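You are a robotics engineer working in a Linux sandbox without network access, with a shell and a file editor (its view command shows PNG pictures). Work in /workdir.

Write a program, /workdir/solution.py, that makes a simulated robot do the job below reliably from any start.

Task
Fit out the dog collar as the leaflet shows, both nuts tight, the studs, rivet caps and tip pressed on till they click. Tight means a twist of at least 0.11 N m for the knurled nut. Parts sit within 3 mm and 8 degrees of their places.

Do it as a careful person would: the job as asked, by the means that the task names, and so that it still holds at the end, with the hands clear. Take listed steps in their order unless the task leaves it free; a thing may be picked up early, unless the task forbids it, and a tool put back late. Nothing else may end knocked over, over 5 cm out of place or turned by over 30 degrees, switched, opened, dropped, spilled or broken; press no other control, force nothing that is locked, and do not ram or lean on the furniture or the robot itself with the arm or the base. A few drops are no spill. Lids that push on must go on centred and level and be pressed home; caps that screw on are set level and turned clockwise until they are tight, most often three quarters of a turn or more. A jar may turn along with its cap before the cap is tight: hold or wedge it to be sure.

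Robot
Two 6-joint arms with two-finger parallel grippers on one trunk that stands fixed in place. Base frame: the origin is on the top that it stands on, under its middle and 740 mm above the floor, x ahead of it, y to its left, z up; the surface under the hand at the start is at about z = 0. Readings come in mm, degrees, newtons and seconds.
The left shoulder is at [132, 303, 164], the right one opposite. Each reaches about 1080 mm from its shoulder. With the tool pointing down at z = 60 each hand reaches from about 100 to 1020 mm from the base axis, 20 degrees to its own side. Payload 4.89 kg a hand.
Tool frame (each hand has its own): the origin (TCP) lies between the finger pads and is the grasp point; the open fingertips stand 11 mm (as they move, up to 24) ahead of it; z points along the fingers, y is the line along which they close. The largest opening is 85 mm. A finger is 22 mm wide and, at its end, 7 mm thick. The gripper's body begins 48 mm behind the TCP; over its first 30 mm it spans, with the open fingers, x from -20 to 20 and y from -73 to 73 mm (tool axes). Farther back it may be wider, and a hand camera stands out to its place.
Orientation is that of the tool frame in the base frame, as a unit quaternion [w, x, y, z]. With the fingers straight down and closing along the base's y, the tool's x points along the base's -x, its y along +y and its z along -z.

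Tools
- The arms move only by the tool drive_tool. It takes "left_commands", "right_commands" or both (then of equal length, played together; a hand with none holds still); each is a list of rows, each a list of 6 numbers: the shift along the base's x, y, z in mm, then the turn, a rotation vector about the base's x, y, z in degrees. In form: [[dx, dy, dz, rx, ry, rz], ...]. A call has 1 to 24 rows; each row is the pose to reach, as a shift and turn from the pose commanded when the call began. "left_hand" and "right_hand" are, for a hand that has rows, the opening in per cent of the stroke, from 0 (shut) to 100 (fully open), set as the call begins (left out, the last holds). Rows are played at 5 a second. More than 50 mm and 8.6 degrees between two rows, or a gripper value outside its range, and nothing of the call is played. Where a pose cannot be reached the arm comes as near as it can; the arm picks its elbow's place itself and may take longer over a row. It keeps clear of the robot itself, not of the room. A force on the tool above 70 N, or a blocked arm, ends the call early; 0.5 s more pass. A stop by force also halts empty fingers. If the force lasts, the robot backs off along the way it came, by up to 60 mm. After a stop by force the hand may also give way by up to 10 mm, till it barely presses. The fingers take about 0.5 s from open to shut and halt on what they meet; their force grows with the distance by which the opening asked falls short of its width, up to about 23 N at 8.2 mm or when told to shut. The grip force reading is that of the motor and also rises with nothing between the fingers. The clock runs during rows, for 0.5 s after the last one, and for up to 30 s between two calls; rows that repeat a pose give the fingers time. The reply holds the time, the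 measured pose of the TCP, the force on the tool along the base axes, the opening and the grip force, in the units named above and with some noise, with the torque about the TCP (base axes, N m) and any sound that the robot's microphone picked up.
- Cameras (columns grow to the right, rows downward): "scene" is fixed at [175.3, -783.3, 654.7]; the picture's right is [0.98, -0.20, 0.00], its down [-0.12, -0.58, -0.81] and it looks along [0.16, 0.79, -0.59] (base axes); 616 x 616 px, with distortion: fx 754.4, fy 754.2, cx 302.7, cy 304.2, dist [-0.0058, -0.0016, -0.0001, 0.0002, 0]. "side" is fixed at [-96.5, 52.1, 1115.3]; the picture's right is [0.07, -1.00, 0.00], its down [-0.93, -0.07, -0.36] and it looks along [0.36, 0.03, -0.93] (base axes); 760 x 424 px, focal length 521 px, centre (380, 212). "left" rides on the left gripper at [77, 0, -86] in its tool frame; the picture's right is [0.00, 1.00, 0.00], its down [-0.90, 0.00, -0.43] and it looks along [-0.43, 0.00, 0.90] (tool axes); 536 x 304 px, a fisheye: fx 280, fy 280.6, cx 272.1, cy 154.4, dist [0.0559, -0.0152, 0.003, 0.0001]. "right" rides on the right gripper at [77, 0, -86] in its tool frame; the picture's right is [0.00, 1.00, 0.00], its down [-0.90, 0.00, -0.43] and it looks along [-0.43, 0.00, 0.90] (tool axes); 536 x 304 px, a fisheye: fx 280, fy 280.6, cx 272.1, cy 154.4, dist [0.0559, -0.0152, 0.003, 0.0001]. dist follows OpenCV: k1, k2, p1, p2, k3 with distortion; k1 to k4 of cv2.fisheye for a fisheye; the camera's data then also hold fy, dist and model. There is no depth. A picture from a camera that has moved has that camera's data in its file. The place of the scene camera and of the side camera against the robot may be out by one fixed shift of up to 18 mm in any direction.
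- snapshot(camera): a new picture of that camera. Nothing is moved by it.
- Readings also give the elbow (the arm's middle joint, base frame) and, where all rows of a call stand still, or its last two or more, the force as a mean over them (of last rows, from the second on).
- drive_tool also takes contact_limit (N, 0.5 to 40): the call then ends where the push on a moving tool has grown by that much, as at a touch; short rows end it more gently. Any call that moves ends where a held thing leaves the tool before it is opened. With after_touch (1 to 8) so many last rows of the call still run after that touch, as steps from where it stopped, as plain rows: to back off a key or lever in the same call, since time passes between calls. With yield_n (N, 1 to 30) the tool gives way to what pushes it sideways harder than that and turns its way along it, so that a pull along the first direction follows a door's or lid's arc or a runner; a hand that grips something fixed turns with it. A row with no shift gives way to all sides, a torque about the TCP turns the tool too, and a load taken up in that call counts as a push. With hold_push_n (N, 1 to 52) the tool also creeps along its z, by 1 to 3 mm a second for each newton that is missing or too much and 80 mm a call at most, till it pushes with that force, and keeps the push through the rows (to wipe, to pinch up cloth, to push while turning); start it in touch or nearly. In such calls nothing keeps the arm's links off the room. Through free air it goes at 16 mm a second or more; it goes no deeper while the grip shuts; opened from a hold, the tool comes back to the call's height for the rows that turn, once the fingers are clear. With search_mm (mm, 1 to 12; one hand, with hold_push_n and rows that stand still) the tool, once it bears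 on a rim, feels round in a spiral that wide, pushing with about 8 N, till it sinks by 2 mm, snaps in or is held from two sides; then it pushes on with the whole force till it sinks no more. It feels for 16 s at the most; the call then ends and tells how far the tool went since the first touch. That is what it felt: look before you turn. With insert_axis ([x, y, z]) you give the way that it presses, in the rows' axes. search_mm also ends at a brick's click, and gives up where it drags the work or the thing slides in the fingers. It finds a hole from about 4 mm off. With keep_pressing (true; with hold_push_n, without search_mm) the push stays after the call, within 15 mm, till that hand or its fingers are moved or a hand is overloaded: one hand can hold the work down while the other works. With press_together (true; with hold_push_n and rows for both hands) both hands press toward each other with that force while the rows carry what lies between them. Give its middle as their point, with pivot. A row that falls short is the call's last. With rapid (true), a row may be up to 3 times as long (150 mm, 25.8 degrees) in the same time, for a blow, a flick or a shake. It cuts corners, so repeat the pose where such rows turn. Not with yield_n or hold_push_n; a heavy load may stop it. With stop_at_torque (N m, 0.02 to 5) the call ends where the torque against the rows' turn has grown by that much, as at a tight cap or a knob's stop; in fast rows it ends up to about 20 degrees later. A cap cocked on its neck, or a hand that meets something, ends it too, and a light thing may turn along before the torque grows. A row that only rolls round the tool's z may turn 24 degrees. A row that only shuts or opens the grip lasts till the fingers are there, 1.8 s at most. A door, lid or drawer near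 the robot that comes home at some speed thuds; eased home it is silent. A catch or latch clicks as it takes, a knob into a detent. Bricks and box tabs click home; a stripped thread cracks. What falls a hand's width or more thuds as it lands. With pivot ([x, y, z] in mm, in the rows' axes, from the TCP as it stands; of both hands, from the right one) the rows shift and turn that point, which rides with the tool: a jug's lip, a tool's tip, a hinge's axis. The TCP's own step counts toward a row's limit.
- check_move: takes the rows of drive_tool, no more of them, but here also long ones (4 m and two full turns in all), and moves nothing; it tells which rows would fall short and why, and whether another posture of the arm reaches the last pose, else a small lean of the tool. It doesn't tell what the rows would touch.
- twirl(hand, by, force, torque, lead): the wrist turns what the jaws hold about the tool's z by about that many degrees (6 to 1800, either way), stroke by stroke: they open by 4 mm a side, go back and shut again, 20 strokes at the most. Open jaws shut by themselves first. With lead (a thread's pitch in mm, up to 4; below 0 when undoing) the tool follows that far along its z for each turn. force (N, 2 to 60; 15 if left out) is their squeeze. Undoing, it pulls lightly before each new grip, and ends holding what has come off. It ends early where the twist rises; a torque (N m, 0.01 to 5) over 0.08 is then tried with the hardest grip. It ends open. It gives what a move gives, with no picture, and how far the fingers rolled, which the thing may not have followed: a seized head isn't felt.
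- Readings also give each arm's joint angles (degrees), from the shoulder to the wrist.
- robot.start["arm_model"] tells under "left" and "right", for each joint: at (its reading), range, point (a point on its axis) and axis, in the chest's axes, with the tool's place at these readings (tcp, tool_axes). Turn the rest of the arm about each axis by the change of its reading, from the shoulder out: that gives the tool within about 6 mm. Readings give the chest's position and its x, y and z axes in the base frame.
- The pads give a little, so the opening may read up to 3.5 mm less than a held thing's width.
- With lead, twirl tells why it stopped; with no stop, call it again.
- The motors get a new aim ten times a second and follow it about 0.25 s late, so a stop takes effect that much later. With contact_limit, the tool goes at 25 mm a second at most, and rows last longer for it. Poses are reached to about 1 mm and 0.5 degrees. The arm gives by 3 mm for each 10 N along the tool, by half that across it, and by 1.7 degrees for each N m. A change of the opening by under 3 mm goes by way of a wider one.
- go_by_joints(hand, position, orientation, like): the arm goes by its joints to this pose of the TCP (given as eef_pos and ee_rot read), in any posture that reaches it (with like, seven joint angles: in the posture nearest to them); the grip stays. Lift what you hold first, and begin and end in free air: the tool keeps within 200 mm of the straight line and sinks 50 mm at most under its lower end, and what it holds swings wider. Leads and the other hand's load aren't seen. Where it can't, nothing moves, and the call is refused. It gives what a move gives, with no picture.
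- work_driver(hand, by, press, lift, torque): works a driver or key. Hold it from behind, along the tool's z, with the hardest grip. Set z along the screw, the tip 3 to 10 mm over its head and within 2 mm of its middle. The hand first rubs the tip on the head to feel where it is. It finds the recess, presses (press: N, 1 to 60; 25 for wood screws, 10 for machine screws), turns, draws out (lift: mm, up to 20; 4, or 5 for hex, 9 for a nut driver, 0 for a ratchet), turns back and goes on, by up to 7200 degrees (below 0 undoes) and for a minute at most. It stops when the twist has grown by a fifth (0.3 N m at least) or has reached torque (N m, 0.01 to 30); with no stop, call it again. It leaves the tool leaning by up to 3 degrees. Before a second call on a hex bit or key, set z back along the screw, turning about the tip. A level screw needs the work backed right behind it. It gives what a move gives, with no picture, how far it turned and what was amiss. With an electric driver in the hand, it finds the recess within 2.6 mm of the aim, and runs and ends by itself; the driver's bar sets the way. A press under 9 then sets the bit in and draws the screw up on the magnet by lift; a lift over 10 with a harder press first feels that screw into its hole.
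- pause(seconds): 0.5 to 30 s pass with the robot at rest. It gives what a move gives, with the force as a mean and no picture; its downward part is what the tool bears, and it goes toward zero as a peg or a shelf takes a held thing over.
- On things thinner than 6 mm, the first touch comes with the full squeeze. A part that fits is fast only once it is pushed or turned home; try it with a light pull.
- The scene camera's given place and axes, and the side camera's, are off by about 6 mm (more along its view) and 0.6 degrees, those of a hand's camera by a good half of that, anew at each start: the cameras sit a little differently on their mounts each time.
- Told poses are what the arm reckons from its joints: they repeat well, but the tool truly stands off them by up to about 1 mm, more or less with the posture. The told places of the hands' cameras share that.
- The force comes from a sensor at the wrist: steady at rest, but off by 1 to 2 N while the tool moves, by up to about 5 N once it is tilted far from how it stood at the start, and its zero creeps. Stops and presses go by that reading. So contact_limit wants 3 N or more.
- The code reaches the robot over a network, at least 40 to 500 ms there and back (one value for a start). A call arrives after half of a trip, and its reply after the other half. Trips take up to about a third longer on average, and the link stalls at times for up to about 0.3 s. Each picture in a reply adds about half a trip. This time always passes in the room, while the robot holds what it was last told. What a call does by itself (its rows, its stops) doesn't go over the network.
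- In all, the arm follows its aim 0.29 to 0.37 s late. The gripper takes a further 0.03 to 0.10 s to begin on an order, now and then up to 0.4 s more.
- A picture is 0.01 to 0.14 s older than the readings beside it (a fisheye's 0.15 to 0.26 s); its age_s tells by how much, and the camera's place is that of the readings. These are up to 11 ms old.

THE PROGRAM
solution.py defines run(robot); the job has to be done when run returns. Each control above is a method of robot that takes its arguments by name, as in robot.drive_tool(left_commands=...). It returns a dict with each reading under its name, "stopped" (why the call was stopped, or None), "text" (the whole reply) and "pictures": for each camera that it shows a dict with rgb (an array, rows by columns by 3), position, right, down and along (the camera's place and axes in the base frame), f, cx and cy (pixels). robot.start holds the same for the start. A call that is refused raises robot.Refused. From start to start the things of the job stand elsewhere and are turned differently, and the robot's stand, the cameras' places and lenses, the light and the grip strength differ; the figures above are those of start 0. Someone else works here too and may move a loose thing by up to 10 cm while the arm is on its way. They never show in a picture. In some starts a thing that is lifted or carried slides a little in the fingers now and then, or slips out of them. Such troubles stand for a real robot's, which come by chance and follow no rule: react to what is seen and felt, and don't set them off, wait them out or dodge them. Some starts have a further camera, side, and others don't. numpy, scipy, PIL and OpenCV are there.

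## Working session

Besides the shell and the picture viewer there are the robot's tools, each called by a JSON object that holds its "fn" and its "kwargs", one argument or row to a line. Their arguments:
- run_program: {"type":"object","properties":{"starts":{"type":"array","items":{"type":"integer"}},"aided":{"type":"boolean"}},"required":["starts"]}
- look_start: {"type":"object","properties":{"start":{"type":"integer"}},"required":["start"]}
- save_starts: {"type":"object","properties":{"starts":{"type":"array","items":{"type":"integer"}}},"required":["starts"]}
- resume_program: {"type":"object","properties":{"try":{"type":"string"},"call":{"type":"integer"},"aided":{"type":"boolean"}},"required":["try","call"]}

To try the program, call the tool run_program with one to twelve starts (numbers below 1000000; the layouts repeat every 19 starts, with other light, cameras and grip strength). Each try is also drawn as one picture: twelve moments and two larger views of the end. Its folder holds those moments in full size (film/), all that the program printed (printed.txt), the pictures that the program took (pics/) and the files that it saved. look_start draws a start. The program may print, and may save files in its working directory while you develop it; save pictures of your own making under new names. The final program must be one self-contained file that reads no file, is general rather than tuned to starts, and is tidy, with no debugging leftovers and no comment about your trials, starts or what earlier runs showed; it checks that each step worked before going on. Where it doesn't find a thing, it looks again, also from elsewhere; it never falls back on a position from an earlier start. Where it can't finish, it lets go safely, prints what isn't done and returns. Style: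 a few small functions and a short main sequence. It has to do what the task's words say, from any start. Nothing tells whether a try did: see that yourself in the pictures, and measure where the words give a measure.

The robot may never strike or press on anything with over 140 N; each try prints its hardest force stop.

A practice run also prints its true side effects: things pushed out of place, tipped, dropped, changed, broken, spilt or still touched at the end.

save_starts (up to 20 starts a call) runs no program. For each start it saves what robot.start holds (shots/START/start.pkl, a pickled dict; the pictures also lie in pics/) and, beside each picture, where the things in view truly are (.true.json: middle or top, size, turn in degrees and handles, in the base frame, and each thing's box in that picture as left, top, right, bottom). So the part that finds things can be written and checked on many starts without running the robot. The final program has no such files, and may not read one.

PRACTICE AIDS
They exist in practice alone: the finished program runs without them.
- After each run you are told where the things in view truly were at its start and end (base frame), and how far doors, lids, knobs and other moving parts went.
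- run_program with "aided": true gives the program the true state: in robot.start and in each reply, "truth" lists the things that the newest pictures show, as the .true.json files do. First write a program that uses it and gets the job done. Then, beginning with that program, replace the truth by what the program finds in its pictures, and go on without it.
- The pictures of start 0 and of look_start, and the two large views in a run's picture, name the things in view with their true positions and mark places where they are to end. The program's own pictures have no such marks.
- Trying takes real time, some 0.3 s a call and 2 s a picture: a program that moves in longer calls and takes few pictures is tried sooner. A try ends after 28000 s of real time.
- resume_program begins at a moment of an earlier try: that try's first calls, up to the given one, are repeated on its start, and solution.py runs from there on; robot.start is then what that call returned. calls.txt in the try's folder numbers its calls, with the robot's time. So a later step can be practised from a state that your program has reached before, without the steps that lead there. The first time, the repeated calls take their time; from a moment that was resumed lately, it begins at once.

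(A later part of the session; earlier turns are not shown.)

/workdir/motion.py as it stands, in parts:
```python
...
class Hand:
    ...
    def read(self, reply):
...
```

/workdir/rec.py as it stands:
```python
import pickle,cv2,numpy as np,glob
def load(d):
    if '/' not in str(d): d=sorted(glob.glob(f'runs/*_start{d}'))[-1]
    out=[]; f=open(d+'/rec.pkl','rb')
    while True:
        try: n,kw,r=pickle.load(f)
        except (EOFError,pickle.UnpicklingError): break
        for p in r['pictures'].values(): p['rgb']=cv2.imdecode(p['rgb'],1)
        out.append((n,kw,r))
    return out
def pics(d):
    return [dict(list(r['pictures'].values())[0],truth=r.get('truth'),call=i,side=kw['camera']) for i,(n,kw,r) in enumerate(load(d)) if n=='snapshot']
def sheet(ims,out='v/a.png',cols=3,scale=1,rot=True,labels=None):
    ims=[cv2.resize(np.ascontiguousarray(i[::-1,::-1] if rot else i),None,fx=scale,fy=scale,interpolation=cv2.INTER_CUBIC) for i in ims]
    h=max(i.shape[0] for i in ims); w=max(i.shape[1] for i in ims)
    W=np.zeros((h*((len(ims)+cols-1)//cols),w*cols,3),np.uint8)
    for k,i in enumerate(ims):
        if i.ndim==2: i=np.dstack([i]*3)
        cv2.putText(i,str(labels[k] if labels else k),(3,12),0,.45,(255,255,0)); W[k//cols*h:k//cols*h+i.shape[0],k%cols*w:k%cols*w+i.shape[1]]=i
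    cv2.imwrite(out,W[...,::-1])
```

```bash
cd /workdir; grep DROPPED runs/027_*/log.txt | cut -c14- | sed 's/.log.txt:DROPPED//'; for s in 196 192; do echo; echo == $s; tac runs/027_start$s/log.txt | awk '{print} /DROPPED/{exit}' | tac | grep -v "^  #" | grep -v "^AGAIN\|=====" | cut -c1-150 | head -24; done
```

```text
t190 buckle [252.5, 318.5, 72.0] [251.0, 318.0, 8.0] tilt 12 uv [-268.0, -95.0]
t190 lead ring [239.9, 264.3, 72.0] [240.0, 259.0, 8.0] tilt 0 uv [-209.0, -106.0]
t190 knurled nut [285.5, 173.5, 78.2] [193.0, 123.0, 9.0] tilt 90 uv [-73.0, -153.0]
t190 knurled nut [220.7, 79.9, 72.6] [211.0, 77.0, 9.0] tilt 90 uv [-27.0, -135.0]
t190 rivet cap [143.0, 77.4, 72.5] [143.0, 77.0, 5.0] tilt 0 uv [-27.0, -203.0]
t190 cone stud [387.0, 168.8, 71.8] [412.0, 178.0, 5.0] tilt 119 uv [-128.0, 66.0]
t190 red stud [279.9, -40.4, 78.0] [216.0, -51.0, 7.0] tilt 90 uv [101.0, -130.0]
t190 cone stud [345.4, 0.1, 71.8] [346.0, 1.0, 29.0] tilt 0 uv [49.0, 0.0]
t191 rivet cap [324.7, 52.0, 78.2] [258.0, 52.0, 6.0] tilt 90 uv [-2.0, -87.0]
t191 red stud [296.2, -85.9, 78.4] [292.0, -151.0, 7.0] tilt 0 uv [201.0, -53.0]
t191 teal stud [387.7, -85.6, 71.7] [393.0, -88.0, 7.0] tilt 90 uv [138.0, 48.0]
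t192 lead ring [342.3, 110.2, 71.9] [331.0, 118.0, 5.0] tilt 7 uv [-168.0, -64.0]
t192 rivet cap [394.6, -74.6, 72.4] [395.0, -75.0, 25.0] tilt 0 uv [25.0, -0.0]
t192 teal stud [334.7, 54.4, 78.3] [348.0, 8.0, 7.0] tilt 117 uv [-58.0, -47.0]
t192 red stud [371.1, -21.4, 77.9] [348.0, 8.0, 7.0] tilt 117 uv [-58.0, -47.0]
t192 strap tip [355.1, -295.0, 72.0] [355.0, -306.0, 14.0] tilt 23 uv [256.0, -40.0]
t193 cover tab [321.7, 173.9, 71.7] [334.0, 178.0, 6.0] tilt 10 uv [-129.0, -61.0]
t193 cone stud [239.8, 63.2, 72.0] [239.0, 63.0, 9.0] tilt 0 uv [-14.0, -156.0]
t193 red stud [395.5, 15.8, 77.8] [347.0, 43.0, 7.0] tilt 90 uv [6.0, -48.0]
t193 red stud [345.7, 6.2, 78.3] [296.0, 12.0, 7.0] tilt 119 uv [37.0, -99.0]
t193 cone stud [335.5, -295.8, 78.0] [330.0, -338.0, 5.0] tilt 119 uv [387.0, -65.0]
t193 cone stud [330.8, -304.2, 40.3] [365.0, -286.0, 5.0] tilt 119 uv [335.0, -30.0]
t193 teal stud [395.3, -105.3, 67.7] [395.0, -74.0, 26.0] tilt 0 uv [123.0, -0.0]
t193 strap tip [369.4, -202.9, 71.9] [361.0, -207.0, 15.0] tilt 15 uv [256.0, -34.0]
t194 buckle [287.5, 139.6, 72.0] [287.0, 136.0, 12.0] tilt 11 uv [-286.0, -108.0]
t194 lead ring [272.7, 97.4, 37.0] [269.0, 89.0, 16.0] tilt 28 uv [-239.0, -126.0]
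t194 lead ring [298.9, 24.7, 71.5] [295.0, 20.0, 14.0] tilt 5 uv [-170.0, -100.0]
t195 buckle [246.5, 289.2, 71.8] [241.0, 286.0, 12.0] tilt 10 uv [-236.0, -53.0]
t195 lead ring [257.9, 215.9, 72.1] [248.0, 216.0, 13.0] tilt 13 uv [-166.0, -46.0]
t196 buckle [372.8, 33.2, 72.2] [366.0, 43.0, 10.0] tilt 24 uv [-293.0, -29.0]
t196 buckle [334.8, 69.0, 72.0] [334.0, 73.0, 3.0] tilt 0 uv [-323.0, -61.0]
t196 buckle [394.5, -10.9, 64.7] [391.0, 2.0, 21.0] tilt 9 uv [-252.0, -4.0]
t197 buckle [372.0, 88.0, 71.8] [342.0, 93.0, 9.0] tilt 22 uv [-243.0, -53.0]
t197 knurled nut [394.9, -5.2, 78.3] [396.0, -24.0, 23.0] tilt 170 uv [-126.0, 1.0]
t197 red stud [349.3, -142.2, 71.7] [395.0, -87.0, 26.0] tilt 0 uv [-63.0, 0.0]
t197 cone stud [422.5, -195.4, 78.2] [431.0, -193.0, 17.0] tilt 119 uv [43.0, 36.0]

== 196
DROPPED buckle [394.5, -10.9, 64.7] [391.0, 2.0, 21.0] tilt 9 uv [-252.0, -4.0]
PLAN [390.83, 1.17, 41.21, 72.0, 0.0] w44 a0 t0 cost 0.06
LOCATE buckle 0.62 [390.83, 1.89, 19.0, 71.71, 0.0] TRUE buckle [391.0, 2.0, 21.0] yaw 72.0 tilt 9 [15.0, 28.0]
PLAN [390.83, 1.89, 41.21, 71.71, 0.0] w44 a0 t0 cost 0.07
LOCATE buckle 0.58 [391.31, 2.37, 19.0, 73.1, 0.0] TRUE buckle [391.0, 2.0, 21.0] yaw 72.0 tilt 9 [15.0, 28.0]
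MISHAP the buckle was missed
PLAN [391.31, 2.37, 41.21, -106.9, 0.0] w44 a0 t0 cost 50.64
LOCATE buckle 0.58 [378.33, 8.14, 19.0, 63.94, 0.0] TRUE buckle [378.0, 8.0, 19.0] yaw 66.0 tilt 11 [12.0, 26.0]
PLAN [378.33, 8.14, 41.21, 63.94, 0.0] w44 a0 t0 cost 2.78
LOCATE buckle 0.55 [377.85, 6.21, 19.0, 68.11, 0.0] TRUE buckle [378.0, 8.0, 19.0] yaw 66.0 tilt 11 [12.0, 26.0]
MISHAP the buckle was missed
PLAN [370.14, 8.75, 33.11, 67.25, 0.0] w44 a0 t0 cost 1.35
LOCATE buckle 0.59 [370.14, 10.18, 13.0, 70.89, 0.0] TRUE buckle [370.0, 10.0, 18.0] yaw 69.0 tilt 7 [12.0, 24.0]
PLAN [370.14, 10.18, 33.11, 70.89, 0.0] w44 a0 t0 cost 1.42
LOCATE buckle 0.61 [370.62, 10.65, 13.0, 71.69, 0.0] TRUE buckle [370.0, 10.0, 18.0] yaw 69.0 tilt 7 [12.0, 24.0]
MISHAP the buckle was missed
PLAN [359.0, 12.49, 22.21, 69.25, 0.0] w44 a0 t0 cost 0.11
LOCATE buckle 0.39 [359.0, 21.16, 0.0, 75.41, 0.0] TRUE buckle [357.0, 16.0, 15.0] yaw 72.0 tilt 16 [5.0, 25.0]
PLAN [359.0, 21.16, 22.21, 75.41, 0.0] w44 a0 t0 cost 0.01
LOCATE buckle 0.28 [359.0, 22.13, 0.0, 75.84, 0.0] TRUE buckle [357.0, 16.0, 15.0] yaw 72.0 tilt 16 [5.0, 25.0]
PICK FAILED no buckle is there [359.0, 12.49, 0.0, 69.25, 0.0]
PLAN [358.25, 21.66, 22.21, -103.73, 0.0] w44 a0 t0 cost 0.57
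LOCATE buckle 0.38 [356.08, 10.12, 0.0, 67.73, 0.0] TRUE buckle [357.0, 16.0, 15.0] yaw 72.0 tilt 16 [5.0, 25.0]
PLAN [356.08, 10.12, 22.21, -112.27, 0.0] w44 a0 t0 cost 0.75

== 192
DROPPED strap tip [355.1, -295.0, 72.0] [355.0, -306.0, 14.0] tilt 23 uv [256.0, -40.0]
PLAN [356.03, -300.12, 25.76, 97.75, -11.0] w38 a0 t0 cost 0.45
LOCATE strap tip 0.53 [351.75, -296.38, 4.0, 281.87, 11.0] TRUE strap tip [355.0, -306.0, 14.0] yaw -84.0 tilt 23 [0.0, 27.0]
PLAN [351.57, -295.54, 25.76, 101.87, -11.0] w38 a0 t0 cost 0.54
LOCATE strap tip 0.39 [352.48, -297.41, 4.0, 162.41, 11.0] TRUE strap tip [355.0, -306.0, 14.0] yaw -84.0 tilt 23 [0.0, 27.0]
LOWERED 3 [-0.68, 0.11, 19.12, -0.23, -0.3] True
DRAGGED [352.48, -297.41, 4.0, 162.41, 11.0] [304.4, -249.33]
MISHAP the strap tip was missed
PLAN [305.14, -249.77, 25.76, -17.59, -11.0] w38 a0 t0 cost 1.15
PICK FAILED no strap tip is there [304.31, -249.51, 4.0, 162.41, 11.0]
PLAN [349.51, -297.34, 25.76, -83.72, 11.0] w38 a0 t0 cost 1.67
LOCATE strap tip 0.61 [348.96, -299.21, 4.0, 269.5, 11.0] TRUE strap tip [349.0, -302.0, 12.0] yaw -86.0 tilt 19 [0.0, 24.0]
PLAN [348.97, -298.34, 25.76, 89.5, -11.0] w38 a0 t0 cost 1.79
LOCATE strap tip 0.46 [348.69, -292.79, 4.0, 154.82, 11.0] TRUE strap tip [349.0, -302.0, 12.0] yaw -86.0 tilt 19 [0.0, 24.0]
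PICK FAILED no strap tip is there [349.6, -298.19, 4.0, 276.28, 11.0]
PLAN [348.8, -297.49, 30.76, 92.38, -11.0] w38 a0 t0 cost 0.35
LOCATE strap tip 0.59 [346.72, -295.47, 9.0, 276.94, 11.0] TRUE strap tip [349.0, -302.0, 12.0] yaw -86.0 tilt 19 [0.0, 24.0]
PLAN [346.62, -294.61, 30.76, 96.94, -11.0] w38 a0 t0 cost 0.44
LOCATE strap tip 0.52 [347.84, -298.25, 9.0, 155.79, 11.0] TRUE strap tip [349.0, -302.0, 12.0] yaw -86.0 tilt 19 [0.0, 24.0]
PICK FAILED no strap tip is there [348.83, -298.35, 9.0, 272.38, 11.0]
PLAN [355.11, -302.95, 38.76, -79.56, 11.0] w38 a0 t0 cost 0.09
LOCATE strap tip 0.6 [348.91, -297.2, 17.0, 274.27, 11.0] TRUE strap tip [349.0, -302.0, 12.0] yaw -86.0 tilt 19 [0.0, 24.0]
PLAN [348.85, -296.33, 38.76, -85.73, 11.0] w38 a0 t0 cost 0.21
LOCATE strap tip 0.46 [350.24, -295.17, 17.0, 268.2, 11.0] TRUE strap tip [349.0, -302.0, 12.0] yaw -86.0 tilt 19 [0.0, 24.0]
```

```bash
cd /workdir && tac runs/027_start196/log.txt | awk '{print} /DROPPED/{exit}' | tac | grep -B7 "MISHAP" | grep "^  #" | cut -c1-120 | head -42; python3 -c "
from rec import *
import re
L=open('runs/027_start196/log.txt').read().split('DROPPED')[-1].split('MISHAP')[:-1]
ks=[int(re.findall(r'picture (\d+)',l)[-1]) for l in L]
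P=pics('runs/027_start196'); sheet([P[i]['rgb'] for i in ks[:6]],cols=3,scale=1,labels=ks)"
```

```text
  #112 231.5 2 r [391.1, 1.6, 136.5] 72 F [0.5, 0.7, 1.0] Mz -0.01 w 52.8 0.0 
  #113 235.4 15 r [390.9, 2.0, 69.4] 72 F [0.2, 0.2, 0.9] Mz 0.01 w 52.8 0.1 
  #114 picture 32
  #115 238.8 9 r [391.2, 2.4, 40.7] 73 F [-0.3, 0.2, 0.3] Mz 0.0 w 52.8 0.0 
  #116 240.0 1 r [391.2, 2.3, 40.8] 73 F [-0.9, 0.5, 0.5] Mz -0.01 w 30.0 0.1 
  #117 241.3 1 r [391.2, 2.3, 40.8] 73 F [-0.8, 0.4, 0.0] Mz -0.01 w 52.8 0.0 
  #125 257.7 1 r [378.8, 8.1, 135.9] 64 F [0.4, 0.1, -0.3] Mz 0.0 w 52.8 0.1 
  #126 261.6 15 r [378.6, 8.1, 69.6] 64 F [-0.8, 0.5, 0.6] Mz 0.01 w 52.8 0.1 
  #127 picture 34
  #128 264.9 9 r [377.8, 6.4, 41.5] 68 F [-0.5, 0.0, 0.1] Mz 0.0 w 52.8 0.0 
  #129 266.2 1 r [377.8, 6.4, 41.5] 68 F [-0.3, -0.3, -0.1] Mz 0.01 w 30.0 0.0 
  #130 267.5 1 r [377.8, 6.4, 41.5] 68 F [-0.5, -0.2, -0.3] Mz 0.01 w 52.8 0.1 
  #154 321.1 2 r [369.7, 9.9, 128.6] 71 F [-0.3, 0.0, 0.7] Mz -0.01 w 52.8 0.1 
  #155 325.0 15 r [370.4, 10.5, 60.7] 71 F [-0.6, -0.5, 1.6] Mz 0.0 w 52.8 0.1 
  #156 picture 45
  #157 328.0 8 r [370.2, 10.4, 37.8] 72 F [-1.3, 0.5, 1.7] Mz 0.0 w 52.8 0.1 stopped in row 8 (right hand): the force on
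  #158 329.3 1 r [370.9, 10.3, 40.7] 72 F [0.7, -0.9, 7.3] Mz -0.02 w 30.5 1.2 
  #159 331.0 1 r [370.8, 10.3, 40.7] 72 F [0.6, 0.1, 0.2] Mz 0.0 w 52.8 0.0 
  #207 426.6 2 r [358.3, 18.7, 122.1] 75 F [-0.6, 0.2, 0.4] Mz -0.01 w 52.8 0.1 
  #208 430.4 15 r [358.7, 18.9, 54.8] 75 F [0.3, 0.2, 0.3] Mz 0.01 w 52.8 0.0 
  #209 picture 62
  #210 433.2 8 r [358.6, 18.8, 37.8] 75 F [-0.3, 1.1, 1.6] Mz 0.0 w 52.8 0.0 stopped in row 7 (right hand): the force on
  #211 434.5 1 r [359.8, 18.8, 40.7] 75 F [2.1, -1.1, 7.1] Mz -0.02 w 30.5 1.4 
  #212 436.2 1 r [359.7, 18.8, 40.7] 75 F [-0.1, 0.0, 0.5] Mz -0.01 w 52.8 0.2 
```

View /workdir/v/a.png

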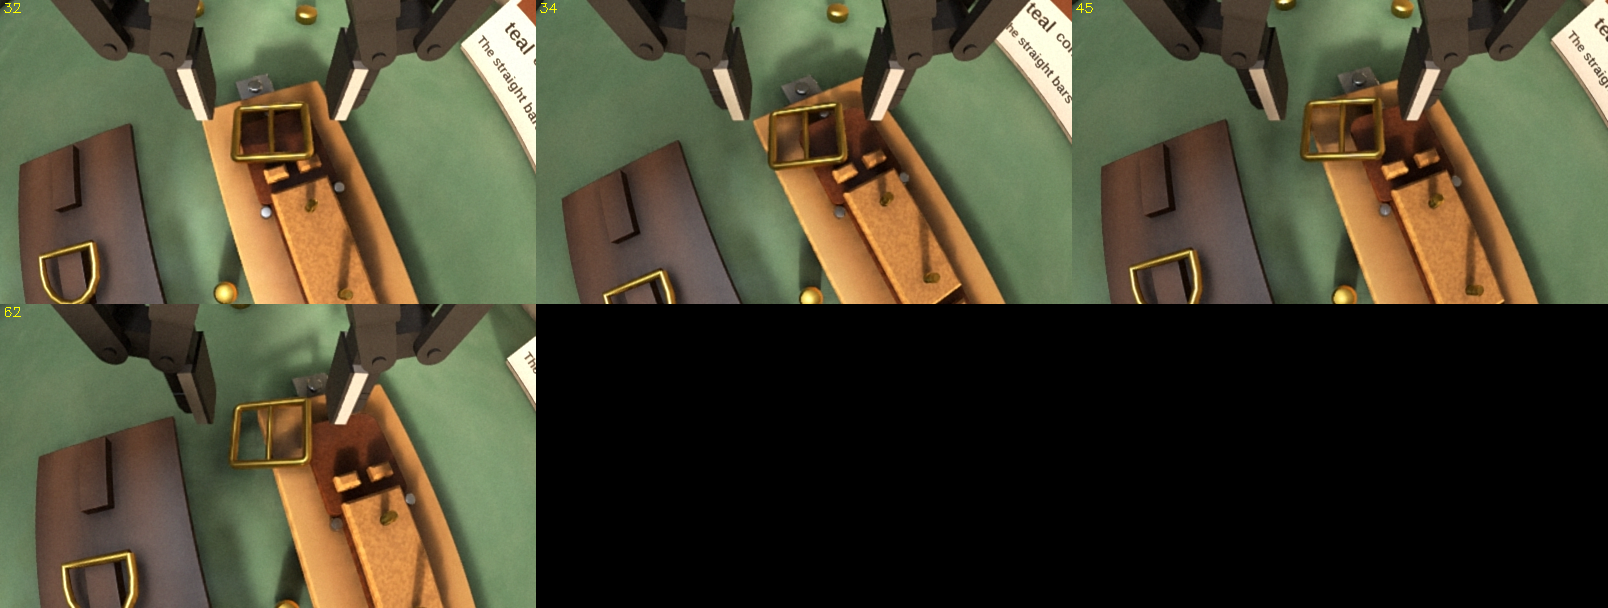

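```bash
cd /workdir && cat > fail.py <<'EOF'
import sys,re
from rec import *
d=sys.argv[1]; n=int(sys.argv[2]) if len(sys.argv)>2 else 1
T=open(d+'/log.txt').read().split('DROPPED'); L='DROPPED'.join(['']+T[-n:]).split('\n')
ks=[];last=None;out=[]
for l in L:
    m=re.search(r'picture (\d+)',l)
    if m: last=int(m.group(1))
    if l.startswith(('MISHAP','PICK FAILED','ROOM','DROPPED','DRAGGED')) or (l.startswith('LOCATE') and 'none' not in l):
        out.append(f'{last} '+re.sub(r'\.0\b','',l)[:140])
    if l.startswith(('MISHAP','ROOM')): ks.append(last)
print('\n'.join(out[:int(sys.argv[3]) if len(sys.argv)>3 else 40]))
P=pics(d); ks=[int(a) for a in sys.argv[4:]] or ks[:9]; sheet([P[i]['rgb'] for i in ks],cols=3,scale=1,labels=ks)
EOF
python3 fail.py runs/027_start194 2 44
```

```text
None DROPPED lead ring [272.7, 97.4, 37] [269, 89, 16] tilt 28 uv [-239, -126]
54 LOCATE lead ring 0.82 [267.71, 91.76, 5, 271.88, 0] TRUE lead ring [267, 89, 12] yaw -89 tilt 16 [2, 22]
55 LOCATE lead ring 0.69 [267.71, 93.1, 5, 273.18, 0] TRUE lead ring [267, 89, 12] yaw -89 tilt 16 [2, 22]
55 ROOM 46 [184, 88, 0, -180, 0]
56 LOCATE lead ring 0.95 [180.56, 88, 0, 177.28, 0] TRUE lead ring [180, 87, 3] yaw 178 tilt 0 [0, 5]
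57 LOCATE lead ring 0.93 [180.56, 88, 0, 177.19, 0] TRUE lead ring [180, 87, 3] yaw 178 tilt 0 [0, 5]
57 MISHAP slipped on purpose
58 DROPPED lead ring [298.9, 24.7, 71.5] [295, 20, 14] tilt 5 uv [-170, -100]
64 LOCATE lead ring 0.82 [297.38, 23.09, 5, 234.98, 0] TRUE lead ring [295, 20, 14] yaw -125 tilt 5 [9, 19]
65 LOCATE lead ring 0.74 [297.83, 23.97, 5, 235.15, 0] TRUE lead ring [295, 20, 14] yaw -125 tilt 5 [9, 19]
65 DRAGGED [297.83, 23.97, 5, 235.15, 0] [297.83, -68.03]
65 MISHAP the lead ring was missed
66 PICK FAILED no lead ring is there [297.49, -68.07, 0, 235.15, 0]
68 PICK FAILED no lead ring is there [295.13, 20.09, 13, 232.71, 0]
77 PICK FAILED no lead ring is there [295.33, 24.29, 5, 238.94, 0]
78 LOCATE lead ring 0.3 [293.74, -50.05, 0, 227.61, 0] TRUE lead ring [292, -53, 10] yaw -130 tilt 4 [6, 15]
79 LOCATE lead ring 0.23 [295.95, -49.17, 0, 230.03, 0] TRUE lead ring [292, -53, 10] yaw -130 tilt 4 [6, 15]
79 PICK FAILED no lead ring is there [292.38, -57.54, 0, 230.84, 0]
80 PICK FAILED no lead ring is there [286.23, -12.07, 5, 180.2, 0]
81 LOCATE lead ring 0.3 [294, -49.83, 0, 227.85, 0] TRUE lead ring [292, -53, 10] yaw -130 tilt 4 [6, 15]
82 LOCATE lead ring 0.25 [295.33, -50.28, 0, 232.49, 0] TRUE lead ring [292, -53, 10] yaw -130 tilt 4 [6, 15]
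82 PICK FAILED no lead ring is there [291.27, -51.19, 0, 228.24, 0]
83 PICK FAILED no lead ring is there [286.82, -18.84, 13, 182.38, 0]
84 PICK FAILED no lead ring is there [255.89, 44.81, 5, 6.44, 0]
85 PICK FAILED no lead ring is there [297.49, -6.62, 13, 194.91, 0]
86 PICK FAILED no lead ring is there [289.05, -7.53, 13, 176.1, 0]
91 LOCATE lead ring 0.69 [291.07, -54.12, 13, 227.96, 0] TRUE lead ring [292, -53, 10] yaw -130 tilt 4 [6, 15]
92 LOCATE lead ring 0.63 [290.85, -54.33, 13, 228.52, 0] TRUE lead ring [292, -53, 10] yaw -130 tilt 4 [6, 15]
92 MISHAP the lead ring was missed
93 LOCATE lead ring 0.69 [296.13, -58.29, 13, 227.35, 0] TRUE lead ring [297, -58, 10] yaw -132 tilt 4 [6, 14]
94 LOCATE lead ring 0.6 [295.91, -59.37, 13, 227.43, 0] TRUE lead ring [297, -58, 10] yaw -132 tilt 4 [6, 14]
94 MISHAP the lead ring was missed
104 LOCATE lead ring 0.69 [303.3, -64.74, 13, 224.62, 0] TRUE lead ring [305, -64, 10] yaw -135 tilt 4 [5, 14]
105 LOCATE lead ring 0.61 [303.08, -65.82, 13, 224.45, 0] TRUE lead ring [305, -64, 10] yaw -135 tilt 4 [5, 14]
105 MISHAP the lead ring was missed
115 LOCATE lead ring 0.7 [311.11, -70.51, 13, 227.23, 0] TRUE lead ring [312, -70, 9] yaw -132 tilt 3 [5, 13]
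116 LOCATE lead ring 0.6 [310.46, -71.58, 13, 226.12, 0] TRUE lead ring [312, -70, 9] yaw -132 tilt 3 [5, 13]
116 MISHAP the lead ring was missed
126 LOCATE lead ring 0.7 [315.83, -76.28, 13, 224.5, 0] TRUE lead ring [317, -75, 9] yaw -134 tilt 3 [5, 13]
127 LOCATE lead ring 0.59 [315.61, -76.93, 13, 224.64, 0] TRUE lead ring [317, -75, 9] yaw -134 tilt 3 [5, 13]
127 MISHAP the lead ring was missed
```

View /workdir/v/a.png

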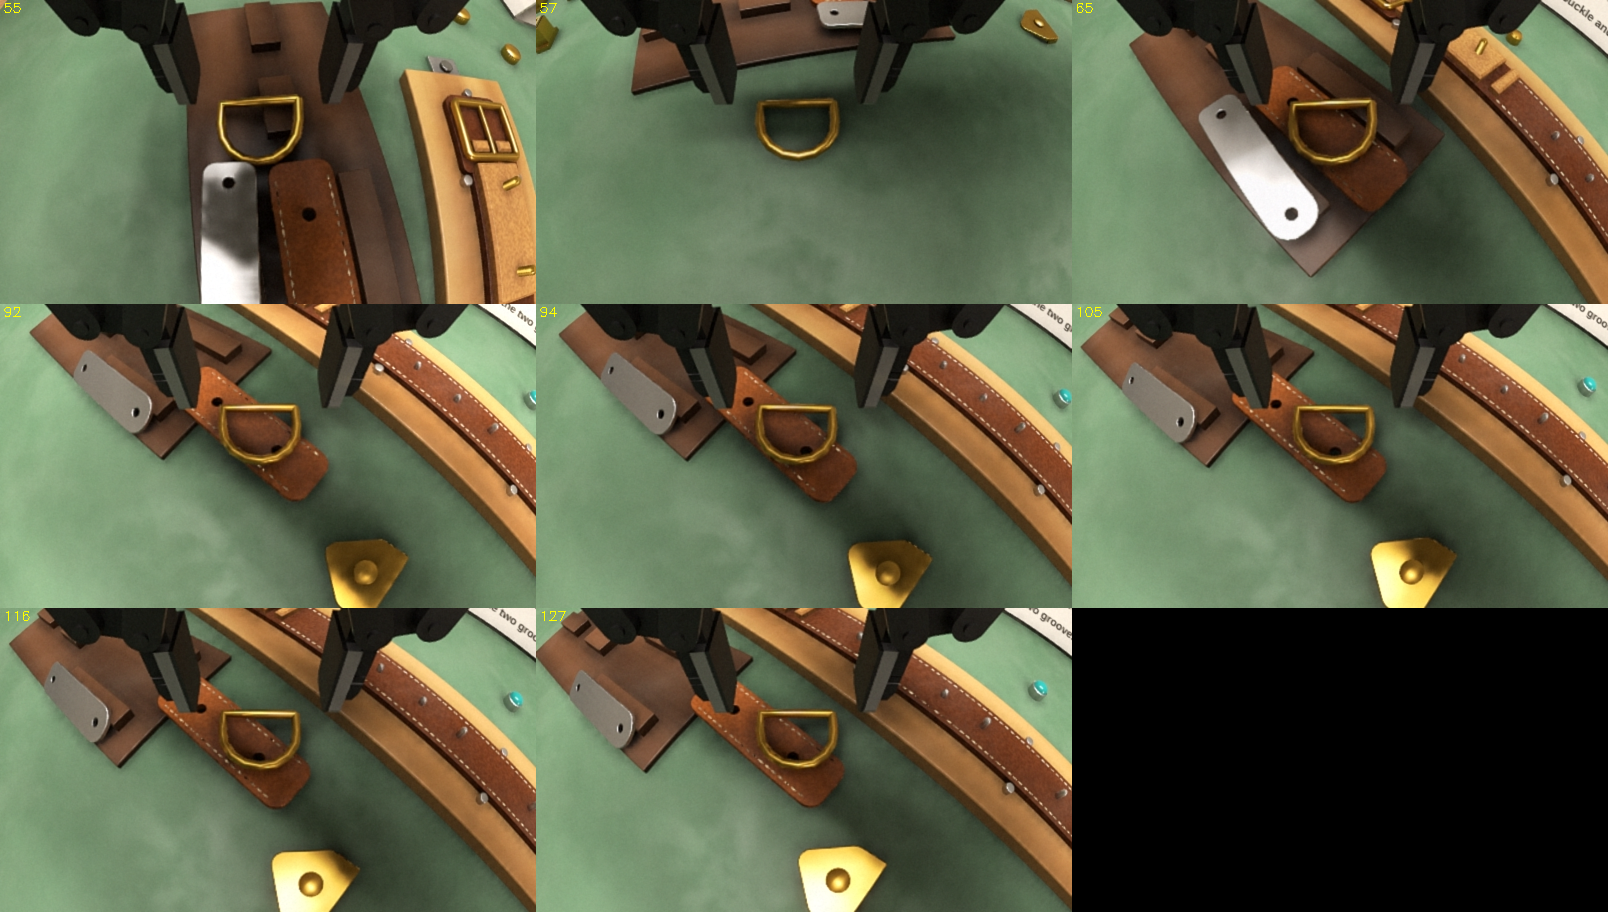

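```bash
cd /workdir && awk '/DROPPED buckle/,/DROPPED lead/' runs/027_start194/log.txt | grep -v "^AGAIN\|picture" | grep -B1 -A5 "LOCATE.*TRUE [bl]" | cut -c1-135 | grep -v "^PLAN" | head -64 | tail -58
```

```text
  #64 137.1 1 r [284.5, 139.7, 30.9] 129 F [-0.6, -0.1, 0.3] Mz 0.0 w 30.5 0.1 
  #65 138.2 1 r [284.4, 139.8, 31.3] 129 F [0.2, 0.6, 1.9] Mz -0.02 w 53.3 0.0 
  #66 139.7 4 r [284.3, 139.2, 59.8] 129 F [0.0, -0.1, 0.8] Mz -0.01 w 53.3 0.0 
  #67 140.9 1 r [284.3, 139.2, 59.8] 129 F [-0.3, -0.3, 0.5] Mz -0.01 w 0.0 26.6 
--
  #80 169.4 11 r [287.2, 138.9, 128.4] -50 F [-0.1, 0.2, 1.0] Mz 0.0 w 53.3 0.1 
LOCATE buckle 0.43 [296.54, 157.7, 13.0, 127.01, 0.0] TRUE buckle [302.0, 155.0, 8.0] yaw -53.0 tilt 0 [5.0, 10.0]
  #83 171.4 2 r [296.4, 157.7, 128.0] -53 F [-0.4, -0.5, 0.3] Mz -0.01 w 53.3 0.1 
  #84 175.1 15 r [296.9, 157.9, 60.9] -53 F [-0.3, 0.1, 0.9] Mz 0.0 w 53.3 0.0 
LOCATE buckle 0.62 [298.95, 159.67, 13.0, 127.58, 0.0] TRUE buckle [302.0, 155.0, 8.0] yaw -53.0 tilt 0 [5.0, 10.0]
PICK FAILED no buckle is there [287.07, 138.76, 13.0, 130.31, 0.0]
  #86 178.8 12 r [320.1, 100.1, 250.3] 8 F [0.0, -1.7, -0.9] Mz -0.21 w 85.2 0.0 
  #88 183.4 9 r [390.3, 330.1, 249.8] 0 F [-0.6, -0.1, -0.1] Mz 0.0 w 85.2 0.0 
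  #90 187.5 1 r [390.3, 330.2, 249.8] 0 F [-0.6, -0.2, 0.2] Mz 0.0 w 53.3 0.1 
  #92 192.4 21 r [302.3, 156.3, 121.9] 127 F [-0.3, 0.1, 0.4] Mz 0.0 w 53.3 0.1 
LOCATE buckle 0.78 [301.26, 156.55, 5.0, 128.55, 0.0] TRUE buckle [302.0, 155.0, 8.0] yaw -53.0 tilt 0 [5.0, 10.0]
  #95 194.2 2 r [301.4, 156.3, 121.6] 129 F [-0.4, 0.1, 0.4] Mz 0.0 w 53.3 0.0 
  #96 197.9 15 r [300.6, 156.9, 55.3] 129 F [-0.3, 0.1, 0.5] Mz 0.0 w 53.3 0.1 
LOCATE buckle 0.79 [301.7, 156.1, 5.0, 128.06, 0.0] TRUE buckle [302.0, 155.0, 8.0] yaw -53.0 tilt 0 [5.0, 10.0]
  #98 200.8 9 r [302.3, 156.2, 33.2] 128 F [-0.3, -0.3, 1.8] Mz -0.01 w 53.5 0.7 stopped in row 9 (right hand): the force on the tool c
  #99 201.8 1 r [302.3, 156.7, 36.1] 128 F [-0.3, 0.7, 6.8] Mz -0.01 w 30.7 0.0 
  #100 203.3 1 r [302.4, 156.7, 36.4] 128 F [-0.4, -0.2, 0.7] Mz -0.01 w 53.3 0.1 
  #101 204.8 4 r [302.1, 155.9, 56.0] 128 F [0.0, -0.1, 0.4] Mz 0.0 w 53.3 0.1 
  #102 206.1 1 r [302.1, 155.9, 56.0] 128 F [-0.1, -0.1, 0.4] Mz -0.01 w 0.0 27.4 
--
  #109 224.6 3 r [349.9, 203.9, 116.9] -52 F [-0.3, -0.3, -0.1] Mz -0.01 w 53.5 0.0 
LOCATE buckle 0.84 [348.28, 199.29, 0.0, 124.85, 0.0] TRUE buckle [348.0, 199.0, 3.0] yaw -56.0 tilt 0 [0.0, 5.0]
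  #112 226.4 2 r [347.8, 199.1, 116.7] -55 F [-0.2, 0.6, 0.2] Mz 0.01 w 53.5 0.0 
  #113 230.1 15 r [348.6, 199.1, 50.2] -55 F [-0.3, 0.0, 0.7] Mz -0.01 w 53.5 0.1 
LOCATE buckle 0.9 [348.72, 198.85, 0.0, 123.4, 0.0] TRUE buckle [348.0, 199.0, 3.0] yaw -56.0 tilt 0 [0.0, 5.0]
  #115 233.1 9 r [348.8, 199.5, 24.9] -57 F [-0.6, 0.0, 1.2] Mz 0.0 w 54.0 0.3 stopped in row 9 (right hand): the force on the tool cha
  #116 234.8 1 r [349.3, 200.4, 28.0] -57 F [1.0, 2.1, 6.0] Mz -0.03 w 29.5 0.5 
  #117 236.4 1 r [349.3, 200.3, 28.1] -57 F [-0.5, 0.3, 0.1] Mz -0.01 w 53.5 0.1 
  #118 237.9 4 r [348.0, 198.2, 55.9] -57 F [-0.4, -0.2, 0.7] Mz 0.0 w 53.5 0.0 
  #119 239.3 1 r [348.0, 198.2, 55.8] -57 F [-0.5, 0.4, 0.7] Mz 0.01 w 0.0 27.7 
--
  #126 255.6 3 r [352.8, 198.5, 116.5] 124 F [-0.7, -0.2, -0.1] Mz -0.02 w 53.3 0.0 
LOCATE buckle 0.84 [350.57, 199.22, 0.0, 120.84, 0.0] TRUE buckle [350.0, 199.0, 3.0] yaw -60.0 tilt 0 [0.0, 5.0]
  #129 257.5 2 r [350.5, 199.1, 116.4] 121 F [-0.1, -0.2, -0.1] Mz -0.01 w 53.3 0.1 
  #130 261.2 15 r [350.7, 199.4, 50.2] 121 F [-0.7, 0.2, 0.7] Mz 0.0 w 53.3 0.1 
LOCATE buckle 0.92 [350.57, 199.67, 0.0, 120.98, 0.0] TRUE buckle [350.0, 199.0, 3.0] yaw -60.0 tilt 0 [0.0, 5.0]
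  #132 264.1 9 r [350.7, 199.8, 25.2] 121 F [-0.5, -0.1, 1.5] Mz -0.02 w 53.3 0.3 stopped in row 9 (right hand): the force on the tool 
  #133 265.2 1 r [351.2, 200.4, 27.0] 121 F [0.2, 0.9, 4.1] Mz -0.03 w 30.5 1.5 
  #134 266.3 1 r [350.4, 200.3, 25.2] 121 F [-0.5, -0.6, 0.7] Mz 0.01 w 53.5 0.0 
  #135 268.0 5 r [350.2, 199.7, 58.7] 121 F [-0.4, 0.4, 0.4] Mz -0.02 w 53.5 0.0 
  #136 269.3 1 r [350.2, 199.7, 58.7] 121 F [-0.5, 0.3, 0.2] Mz -0.02 w 0.0 27.2 
--
  #144 288.1 11 r [339.4, 188.2, 117.2] -70 F [-0.2, 0.2, 0.1] Mz -0.01 w 53.3 0.1 
LOCATE buckle 0.79 [340.44, 188.35, 0.0, 110.64, 0.0] TRUE buckle [340.0, 188.0, 3.0] yaw -71.0 tilt 0 [0.0, 5.0]
  #147 290.0 2 r [340.2, 188.2, 117.0] -69 F [-0.4, 0.3, 0.1] Mz 0.0 w 53.3 0.0 
  #148 293.7 15 r [340.3, 188.4, 49.9] -69 F [-0.3, 0.1, 0.3] Mz 0.0 w 53.3 0.1 
LOCATE buckle 0.84 [340.44, 188.35, 0.0, 109.17, 0.0] TRUE buckle [340.0, 188.0, 3.0] yaw -71.0 tilt 0 [0.0, 5.0]
  #150 296.4 8 r [340.3, 188.4, 25.2] -71 F [-0.9, 0.0, 0.8] Mz 0.01 w 53.5 0.4 stopped in row 8 (right hand): the force on the tool ch
  #151 297.5 1 r [340.8, 189.1, 28.4] -71 F [-1.1, -0.1, 6.7] Mz -0.03 w 30.5 0.0 
  #152 299.1 1 r [340.7, 189.0, 28.4] -71 F [-0.5, 0.5, -0.1] Mz -0.01 w 53.3 0.0 
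  #153 300.6 4 r [340.2, 188.2, 56.0] -71 F [-0.7, 0.0, 0.0] Mz -0.01 w 53.3 0.0 
  #154 301.9 1 r [340.2, 188.1, 55.9] -71 F [-0.5, -0.1, 0.0] Mz -0.01 w 0.0 26.2 
--
```

```bash
cd /workdir && python3 fail.py runs/027_start195 1 30
```

```text
None DROPPED lead ring [257.9, 215.9, 72.1] [248, 216, 13] tilt 13 uv [-166, -46]
43 LOCATE lead ring 0.23 [246.85, 219.91, 0, 290.39, 0] TRUE lead ring [248, 216, 13] yaw -77 tilt 13 [5, 21]
44 LOCATE lead ring 0.2 [244.98, 221.31, 0, 288.02, 0] TRUE lead ring [248, 216, 13] yaw -77 tilt 13 [5, 21]
44 PICK FAILED no lead ring is there [246.14, 212.15, 0, 276.96, 0]
46 LOCATE lead ring 0.23 [249.39, 211.37, 0, 279.22, 0] TRUE lead ring [248, 216, 13] yaw -77 tilt 13 [5, 21]
47 LOCATE lead ring 0.21 [248.46, 209.97, 0, 279.06, 0] TRUE lead ring [248, 216, 13] yaw -77 tilt 13 [5, 21]
47 PICK FAILED no lead ring is there [245.87, 218.41, 0, 290.64, 0]
55 LOCATE lead ring 0.72 [246.94, 213.37, 5, 279.93, 0] TRUE lead ring [248, 216, 13] yaw -77 tilt 13 [5, 21]
56 LOCATE lead ring 0.64 [247.88, 212.9, 5, 278.64, 0] TRUE lead ring [248, 216, 13] yaw -77 tilt 13 [5, 21]
56 DRAGGED [247.88, 212.9, 5, 278.64, 0] [245.88, 216.36]
56 MISHAP the lead ring was missed
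57 LOCATE lead ring 0.25 [244.55, 211.57, 0, 279.65, 0] TRUE lead ring [244, 216, 12] yaw -78 tilt 12 [5, 20]
58 LOCATE lead ring 0.21 [245.02, 210.16, 0, 278.86, 0] TRUE lead ring [244, 216, 12] yaw -78 tilt 12 [5, 20]
58 PICK FAILED no lead ring is there [245.96, 216.51, 0, 278.64, 0]
60 LOCATE lead ring 0.25 [245.14, 211.62, 0, 279.79, 0] TRUE lead ring [244, 216, 12] yaw -78 tilt 12 [5, 20]
61 LOCATE lead ring 0.2 [244.68, 210.21, 0, 279.06, 0] TRUE lead ring [244, 216, 12] yaw -78 tilt 12 [5, 20]
61 PICK FAILED no lead ring is there [243.73, 213.03, 0, 284.19, 0]
63 LOCATE lead ring 0.24 [242.7, 219.79, 0, 286.77, 0] TRUE lead ring [244, 216, 12] yaw -78 tilt 12 [5, 20]
64 LOCATE lead ring 0.22 [241.76, 221.19, 0, 290.65, 0] TRUE lead ring [244, 216, 12] yaw -78 tilt 12 [5, 20]
64 PICK FAILED no lead ring is there [241.99, 218.38, 0, 283.64, 0]
72 LOCATE lead ring 0.7 [243.1, 217.39, 13, 281.69, 0] TRUE lead ring [244, 216, 12] yaw -78 tilt 12 [5, 20]
73 LOCATE lead ring 0.68 [243.1, 217.84, 13, 277.11, 0] TRUE lead ring [244, 216, 12] yaw -78 tilt 12 [5, 20]
73 DRAGGED [243.1, 217.84, 13, 277.11, 0] [243.1, 329.84]
73 MISHAP the lead ring was missed
74 PICK FAILED no lead ring is there [243.24, 329.69, 0, 277.11, 0]
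78 LOCATE lead ring 0.34 [232.86, 302.66, 0, 279.36, 0] TRUE lead ring [233, 301, 8] yaw -81 tilt 0 [5, 10]
79 LOCATE lead ring 0.37 [231.92, 304.06, 0, 278.63, 0] TRUE lead ring [233, 301, 8] yaw -81 tilt 0 [5, 10]
79 DRAGGED [231.92, 304.06, 0, 278.63, 0] [216.39, 362.01]
79 MISHAP the lead ring was missed
80 PICK FAILED no lead ring is there [216.29, 361.95, 0, 278.63, 0]
```

View /workdir/v/a.png

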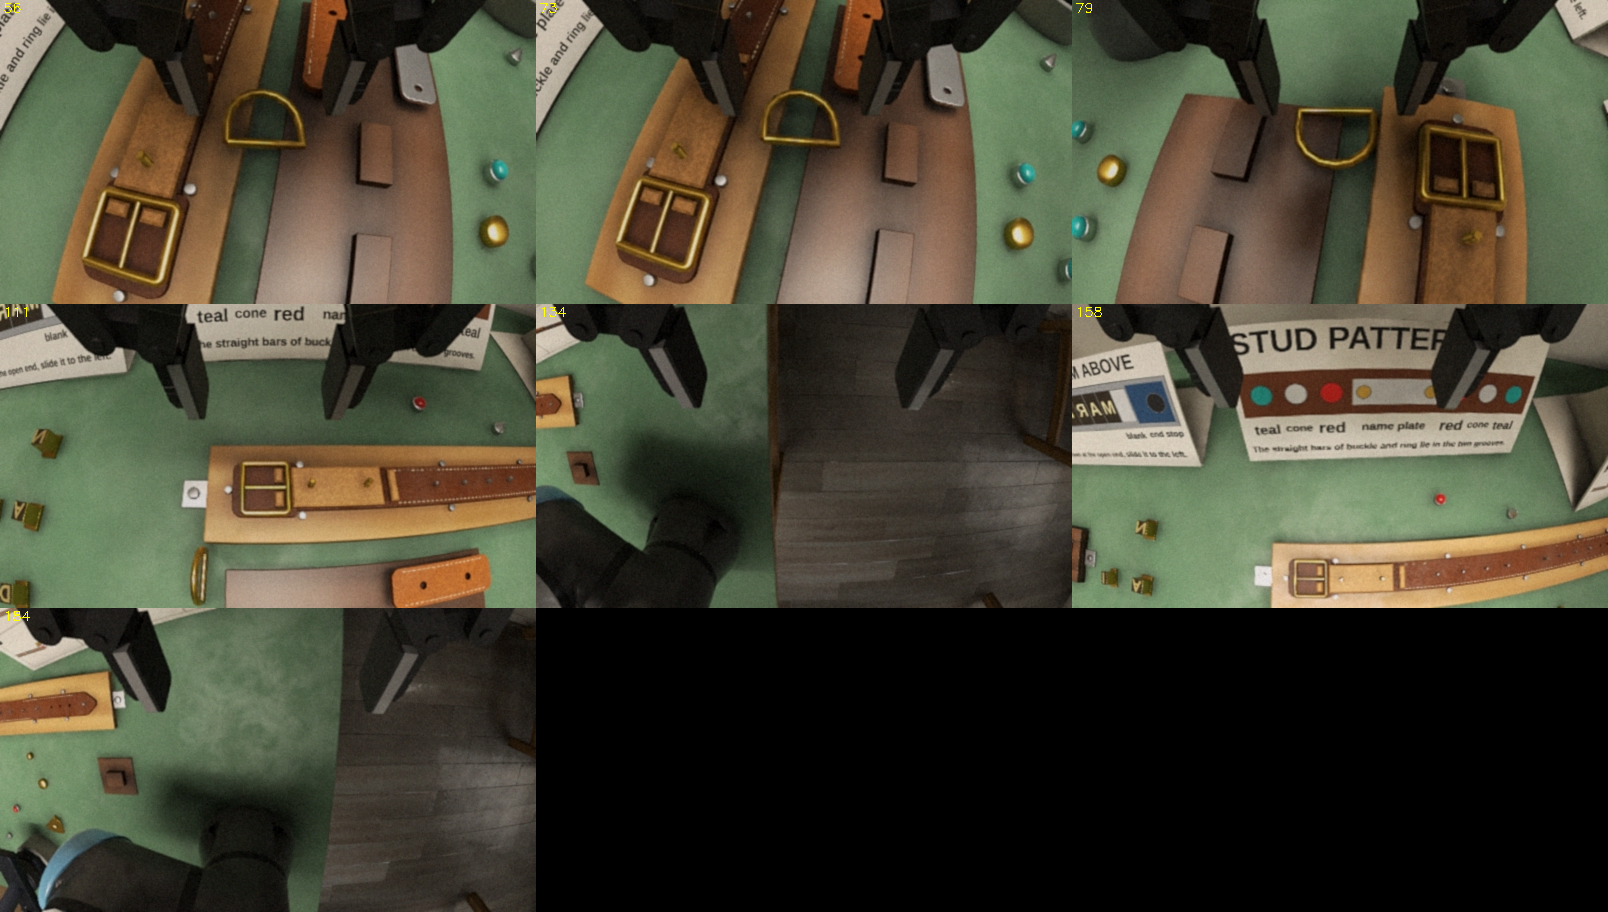

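```bash
cd /workdir && python3 fail.py runs/027_start190 1 22; cp v/a.png v/b.png; tac runs/027_start190/log.txt | awk '{print} /DROPPED/{exit}' | tac | grep -B7 "MISHAP" | grep "^  #\|PLAN" | grep -v picture | cut -c1-120 | head -24; python3 fail.py runs/027_start192 1 0; python3 -c "
import cv2,numpy as np
a=cv2.imread('v/b.png')[:304]; b=cv2.imread('v/a.png')[:608]; cv2.imwrite('v/a.png',np.vstack([a,b]))"
```

```text
None DROPPED cone stud [345.4, 0.1, 71.8] [346, 1, 29] tilt 0 uv [49, 0]
154 MISHAP the cone stud was missed
156 MISHAP the cone stud was missed
158 MISHAP the cone stud was missed
160 MISHAP the cone stud was missed
162 MISHAP the cone stud was missed
164 MISHAP the cone stud was missed
165 PICK FAILED no cone stud is there [212.85, 289.95, 0, 282.18, 0]
175 PICK FAILED no cone stud is there [231.01, 172.53, 0, 0, 0]
176 PICK FAILED no cone stud is there [183.01, 180.06, 13, 0, 0]
177 PICK FAILED no cone stud is there [179.84, 188.1, 5, 0, 0]
178 LOCATE cone stud 0.18 [186.91, 159.68, 13, 0, 0] TRUE parts rest [187, 161, 7] yaw -75 tilt 0 [0, 13]
179 LOCATE cone stud 0.4 [178.67, 155.72, 13, 287.87, 90] TRUE parts rest [187, 161, 7] yaw -75 tilt 0 [0, 13]
179 MISHAP the cone stud was missed
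PLAN [260.77, 352.71, 25.98, 45.0, 0.0] w22 a7 t0 cost 52.01
  #739 1253.7 4 r [260.6, 352.7, 66.7] 45 F [0.2, 0.1, 1.6] Mz 0.02 w 31.1 0.1 
  #740 1256.9 12 r [260.9, 352.5, 25.5] 45 F [0.0, 0.1, 1.9] Mz 0.02 w 31.1 0.1 
  #741 1258.1 1 r [260.9, 352.5, 25.5] 45 F [0.0, 0.5, 1.7] Mz 0.01 w 0.0 32.4 
  #742 1259.2 1 r [260.9, 352.5, 25.4] 45 F [0.1, 0.5, 1.7] Mz 0.01 w 22.7 0.0 
PLAN [252.59, 339.48, 25.98, 45.0, 0.0] w22 a7 t0 cost 54.74
  #752 1276.6 4 r [252.5, 339.7, 66.3] 45 F [0.1, 0.9, 1.4] Mz 0.02 w 30.8 0.0 
  #753 1280.0 12 r [252.5, 339.8, 25.6] 45 F [0.2, 0.3, 1.5] Mz 0.03 w 30.8 0.1 
  #754 1281.2 1 r [252.5, 339.8, 25.5] 45 F [0.3, 0.4, 1.6] Mz 0.02 w 0.0 32.5 
  #755 1282.4 1 r [252.5, 339.8, 25.5] 45 F [0.2, 0.5, 1.6] Mz 0.0 w 22.7 0.0 
PLAN [241.79, 329.85, 25.98, 60.0, 0.0] w22 a7 t0 cost 52.17
  #765 1296.1 4 r [241.1, 329.3, 66.1] 60 F [0.5, 0.3, 1.3] Mz 0.03 w 30.8 0.2 
  #766 1299.3 12 r [241.2, 330.3, 25.9] 60 F [-0.1, -0.3, 1.4] Mz 0.02 w 30.8 0.0 
  #767 1300.5 1 r [241.2, 330.3, 25.8] 60 F [0.1, 0.2, 1.4] Mz 0.02 w 0.0 32.9 
  #768 1301.7 1 r [242.4, 329.9, 26.1] 60 F [-0.1, 0.1, 1.3] Mz 0.02 w 22.7 0.2 
PLAN [235.84, 316.95, 25.98, 45.0, 0.0] w22 a7 t0 cost 48.77
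  #778 1313.6 6 r [235.6, 316.8, 66.0] 45 F [-0.2, 0.5, 1.7] Mz 0.0 w 30.8 0.1 
  #779 1316.8 12 r [235.3, 316.8, 25.6] 45 F [0.1, 0.1, 1.2] Mz 0.02 w 30.8 0.0 
  #780 1318.2 1 r [235.4, 316.9, 25.8] 45 F [0.0, 0.5, 1.1] Mz 0.01 w 0.0 33.0 
  #781 1319.4 1 r [235.4, 316.9, 25.8] 45 F [0.1, 0.3, 1.6] Mz 0.01 w 22.7 0.1 
PLAN [224.03, 306.91, 25.98, 60.0, 0.0] w22 a7 t0 cost 56.18
  #791 1337.2 4 r [223.9, 307.1, 65.9] 60 F [0.5, 0.4, 1.2] Mz 0.03 w 30.8 0.0 
  #792 1340.2 11 r [223.8, 307.3, 26.3] 60 F [0.3, 0.3, 1.5] Mz 0.02 w 30.8 0.0 
  #793 1341.3 1 r [223.8, 307.3, 26.3] 60 F [-0.1, 0.4, 1.4] Mz 0.02 w 0.0 32.8 
```

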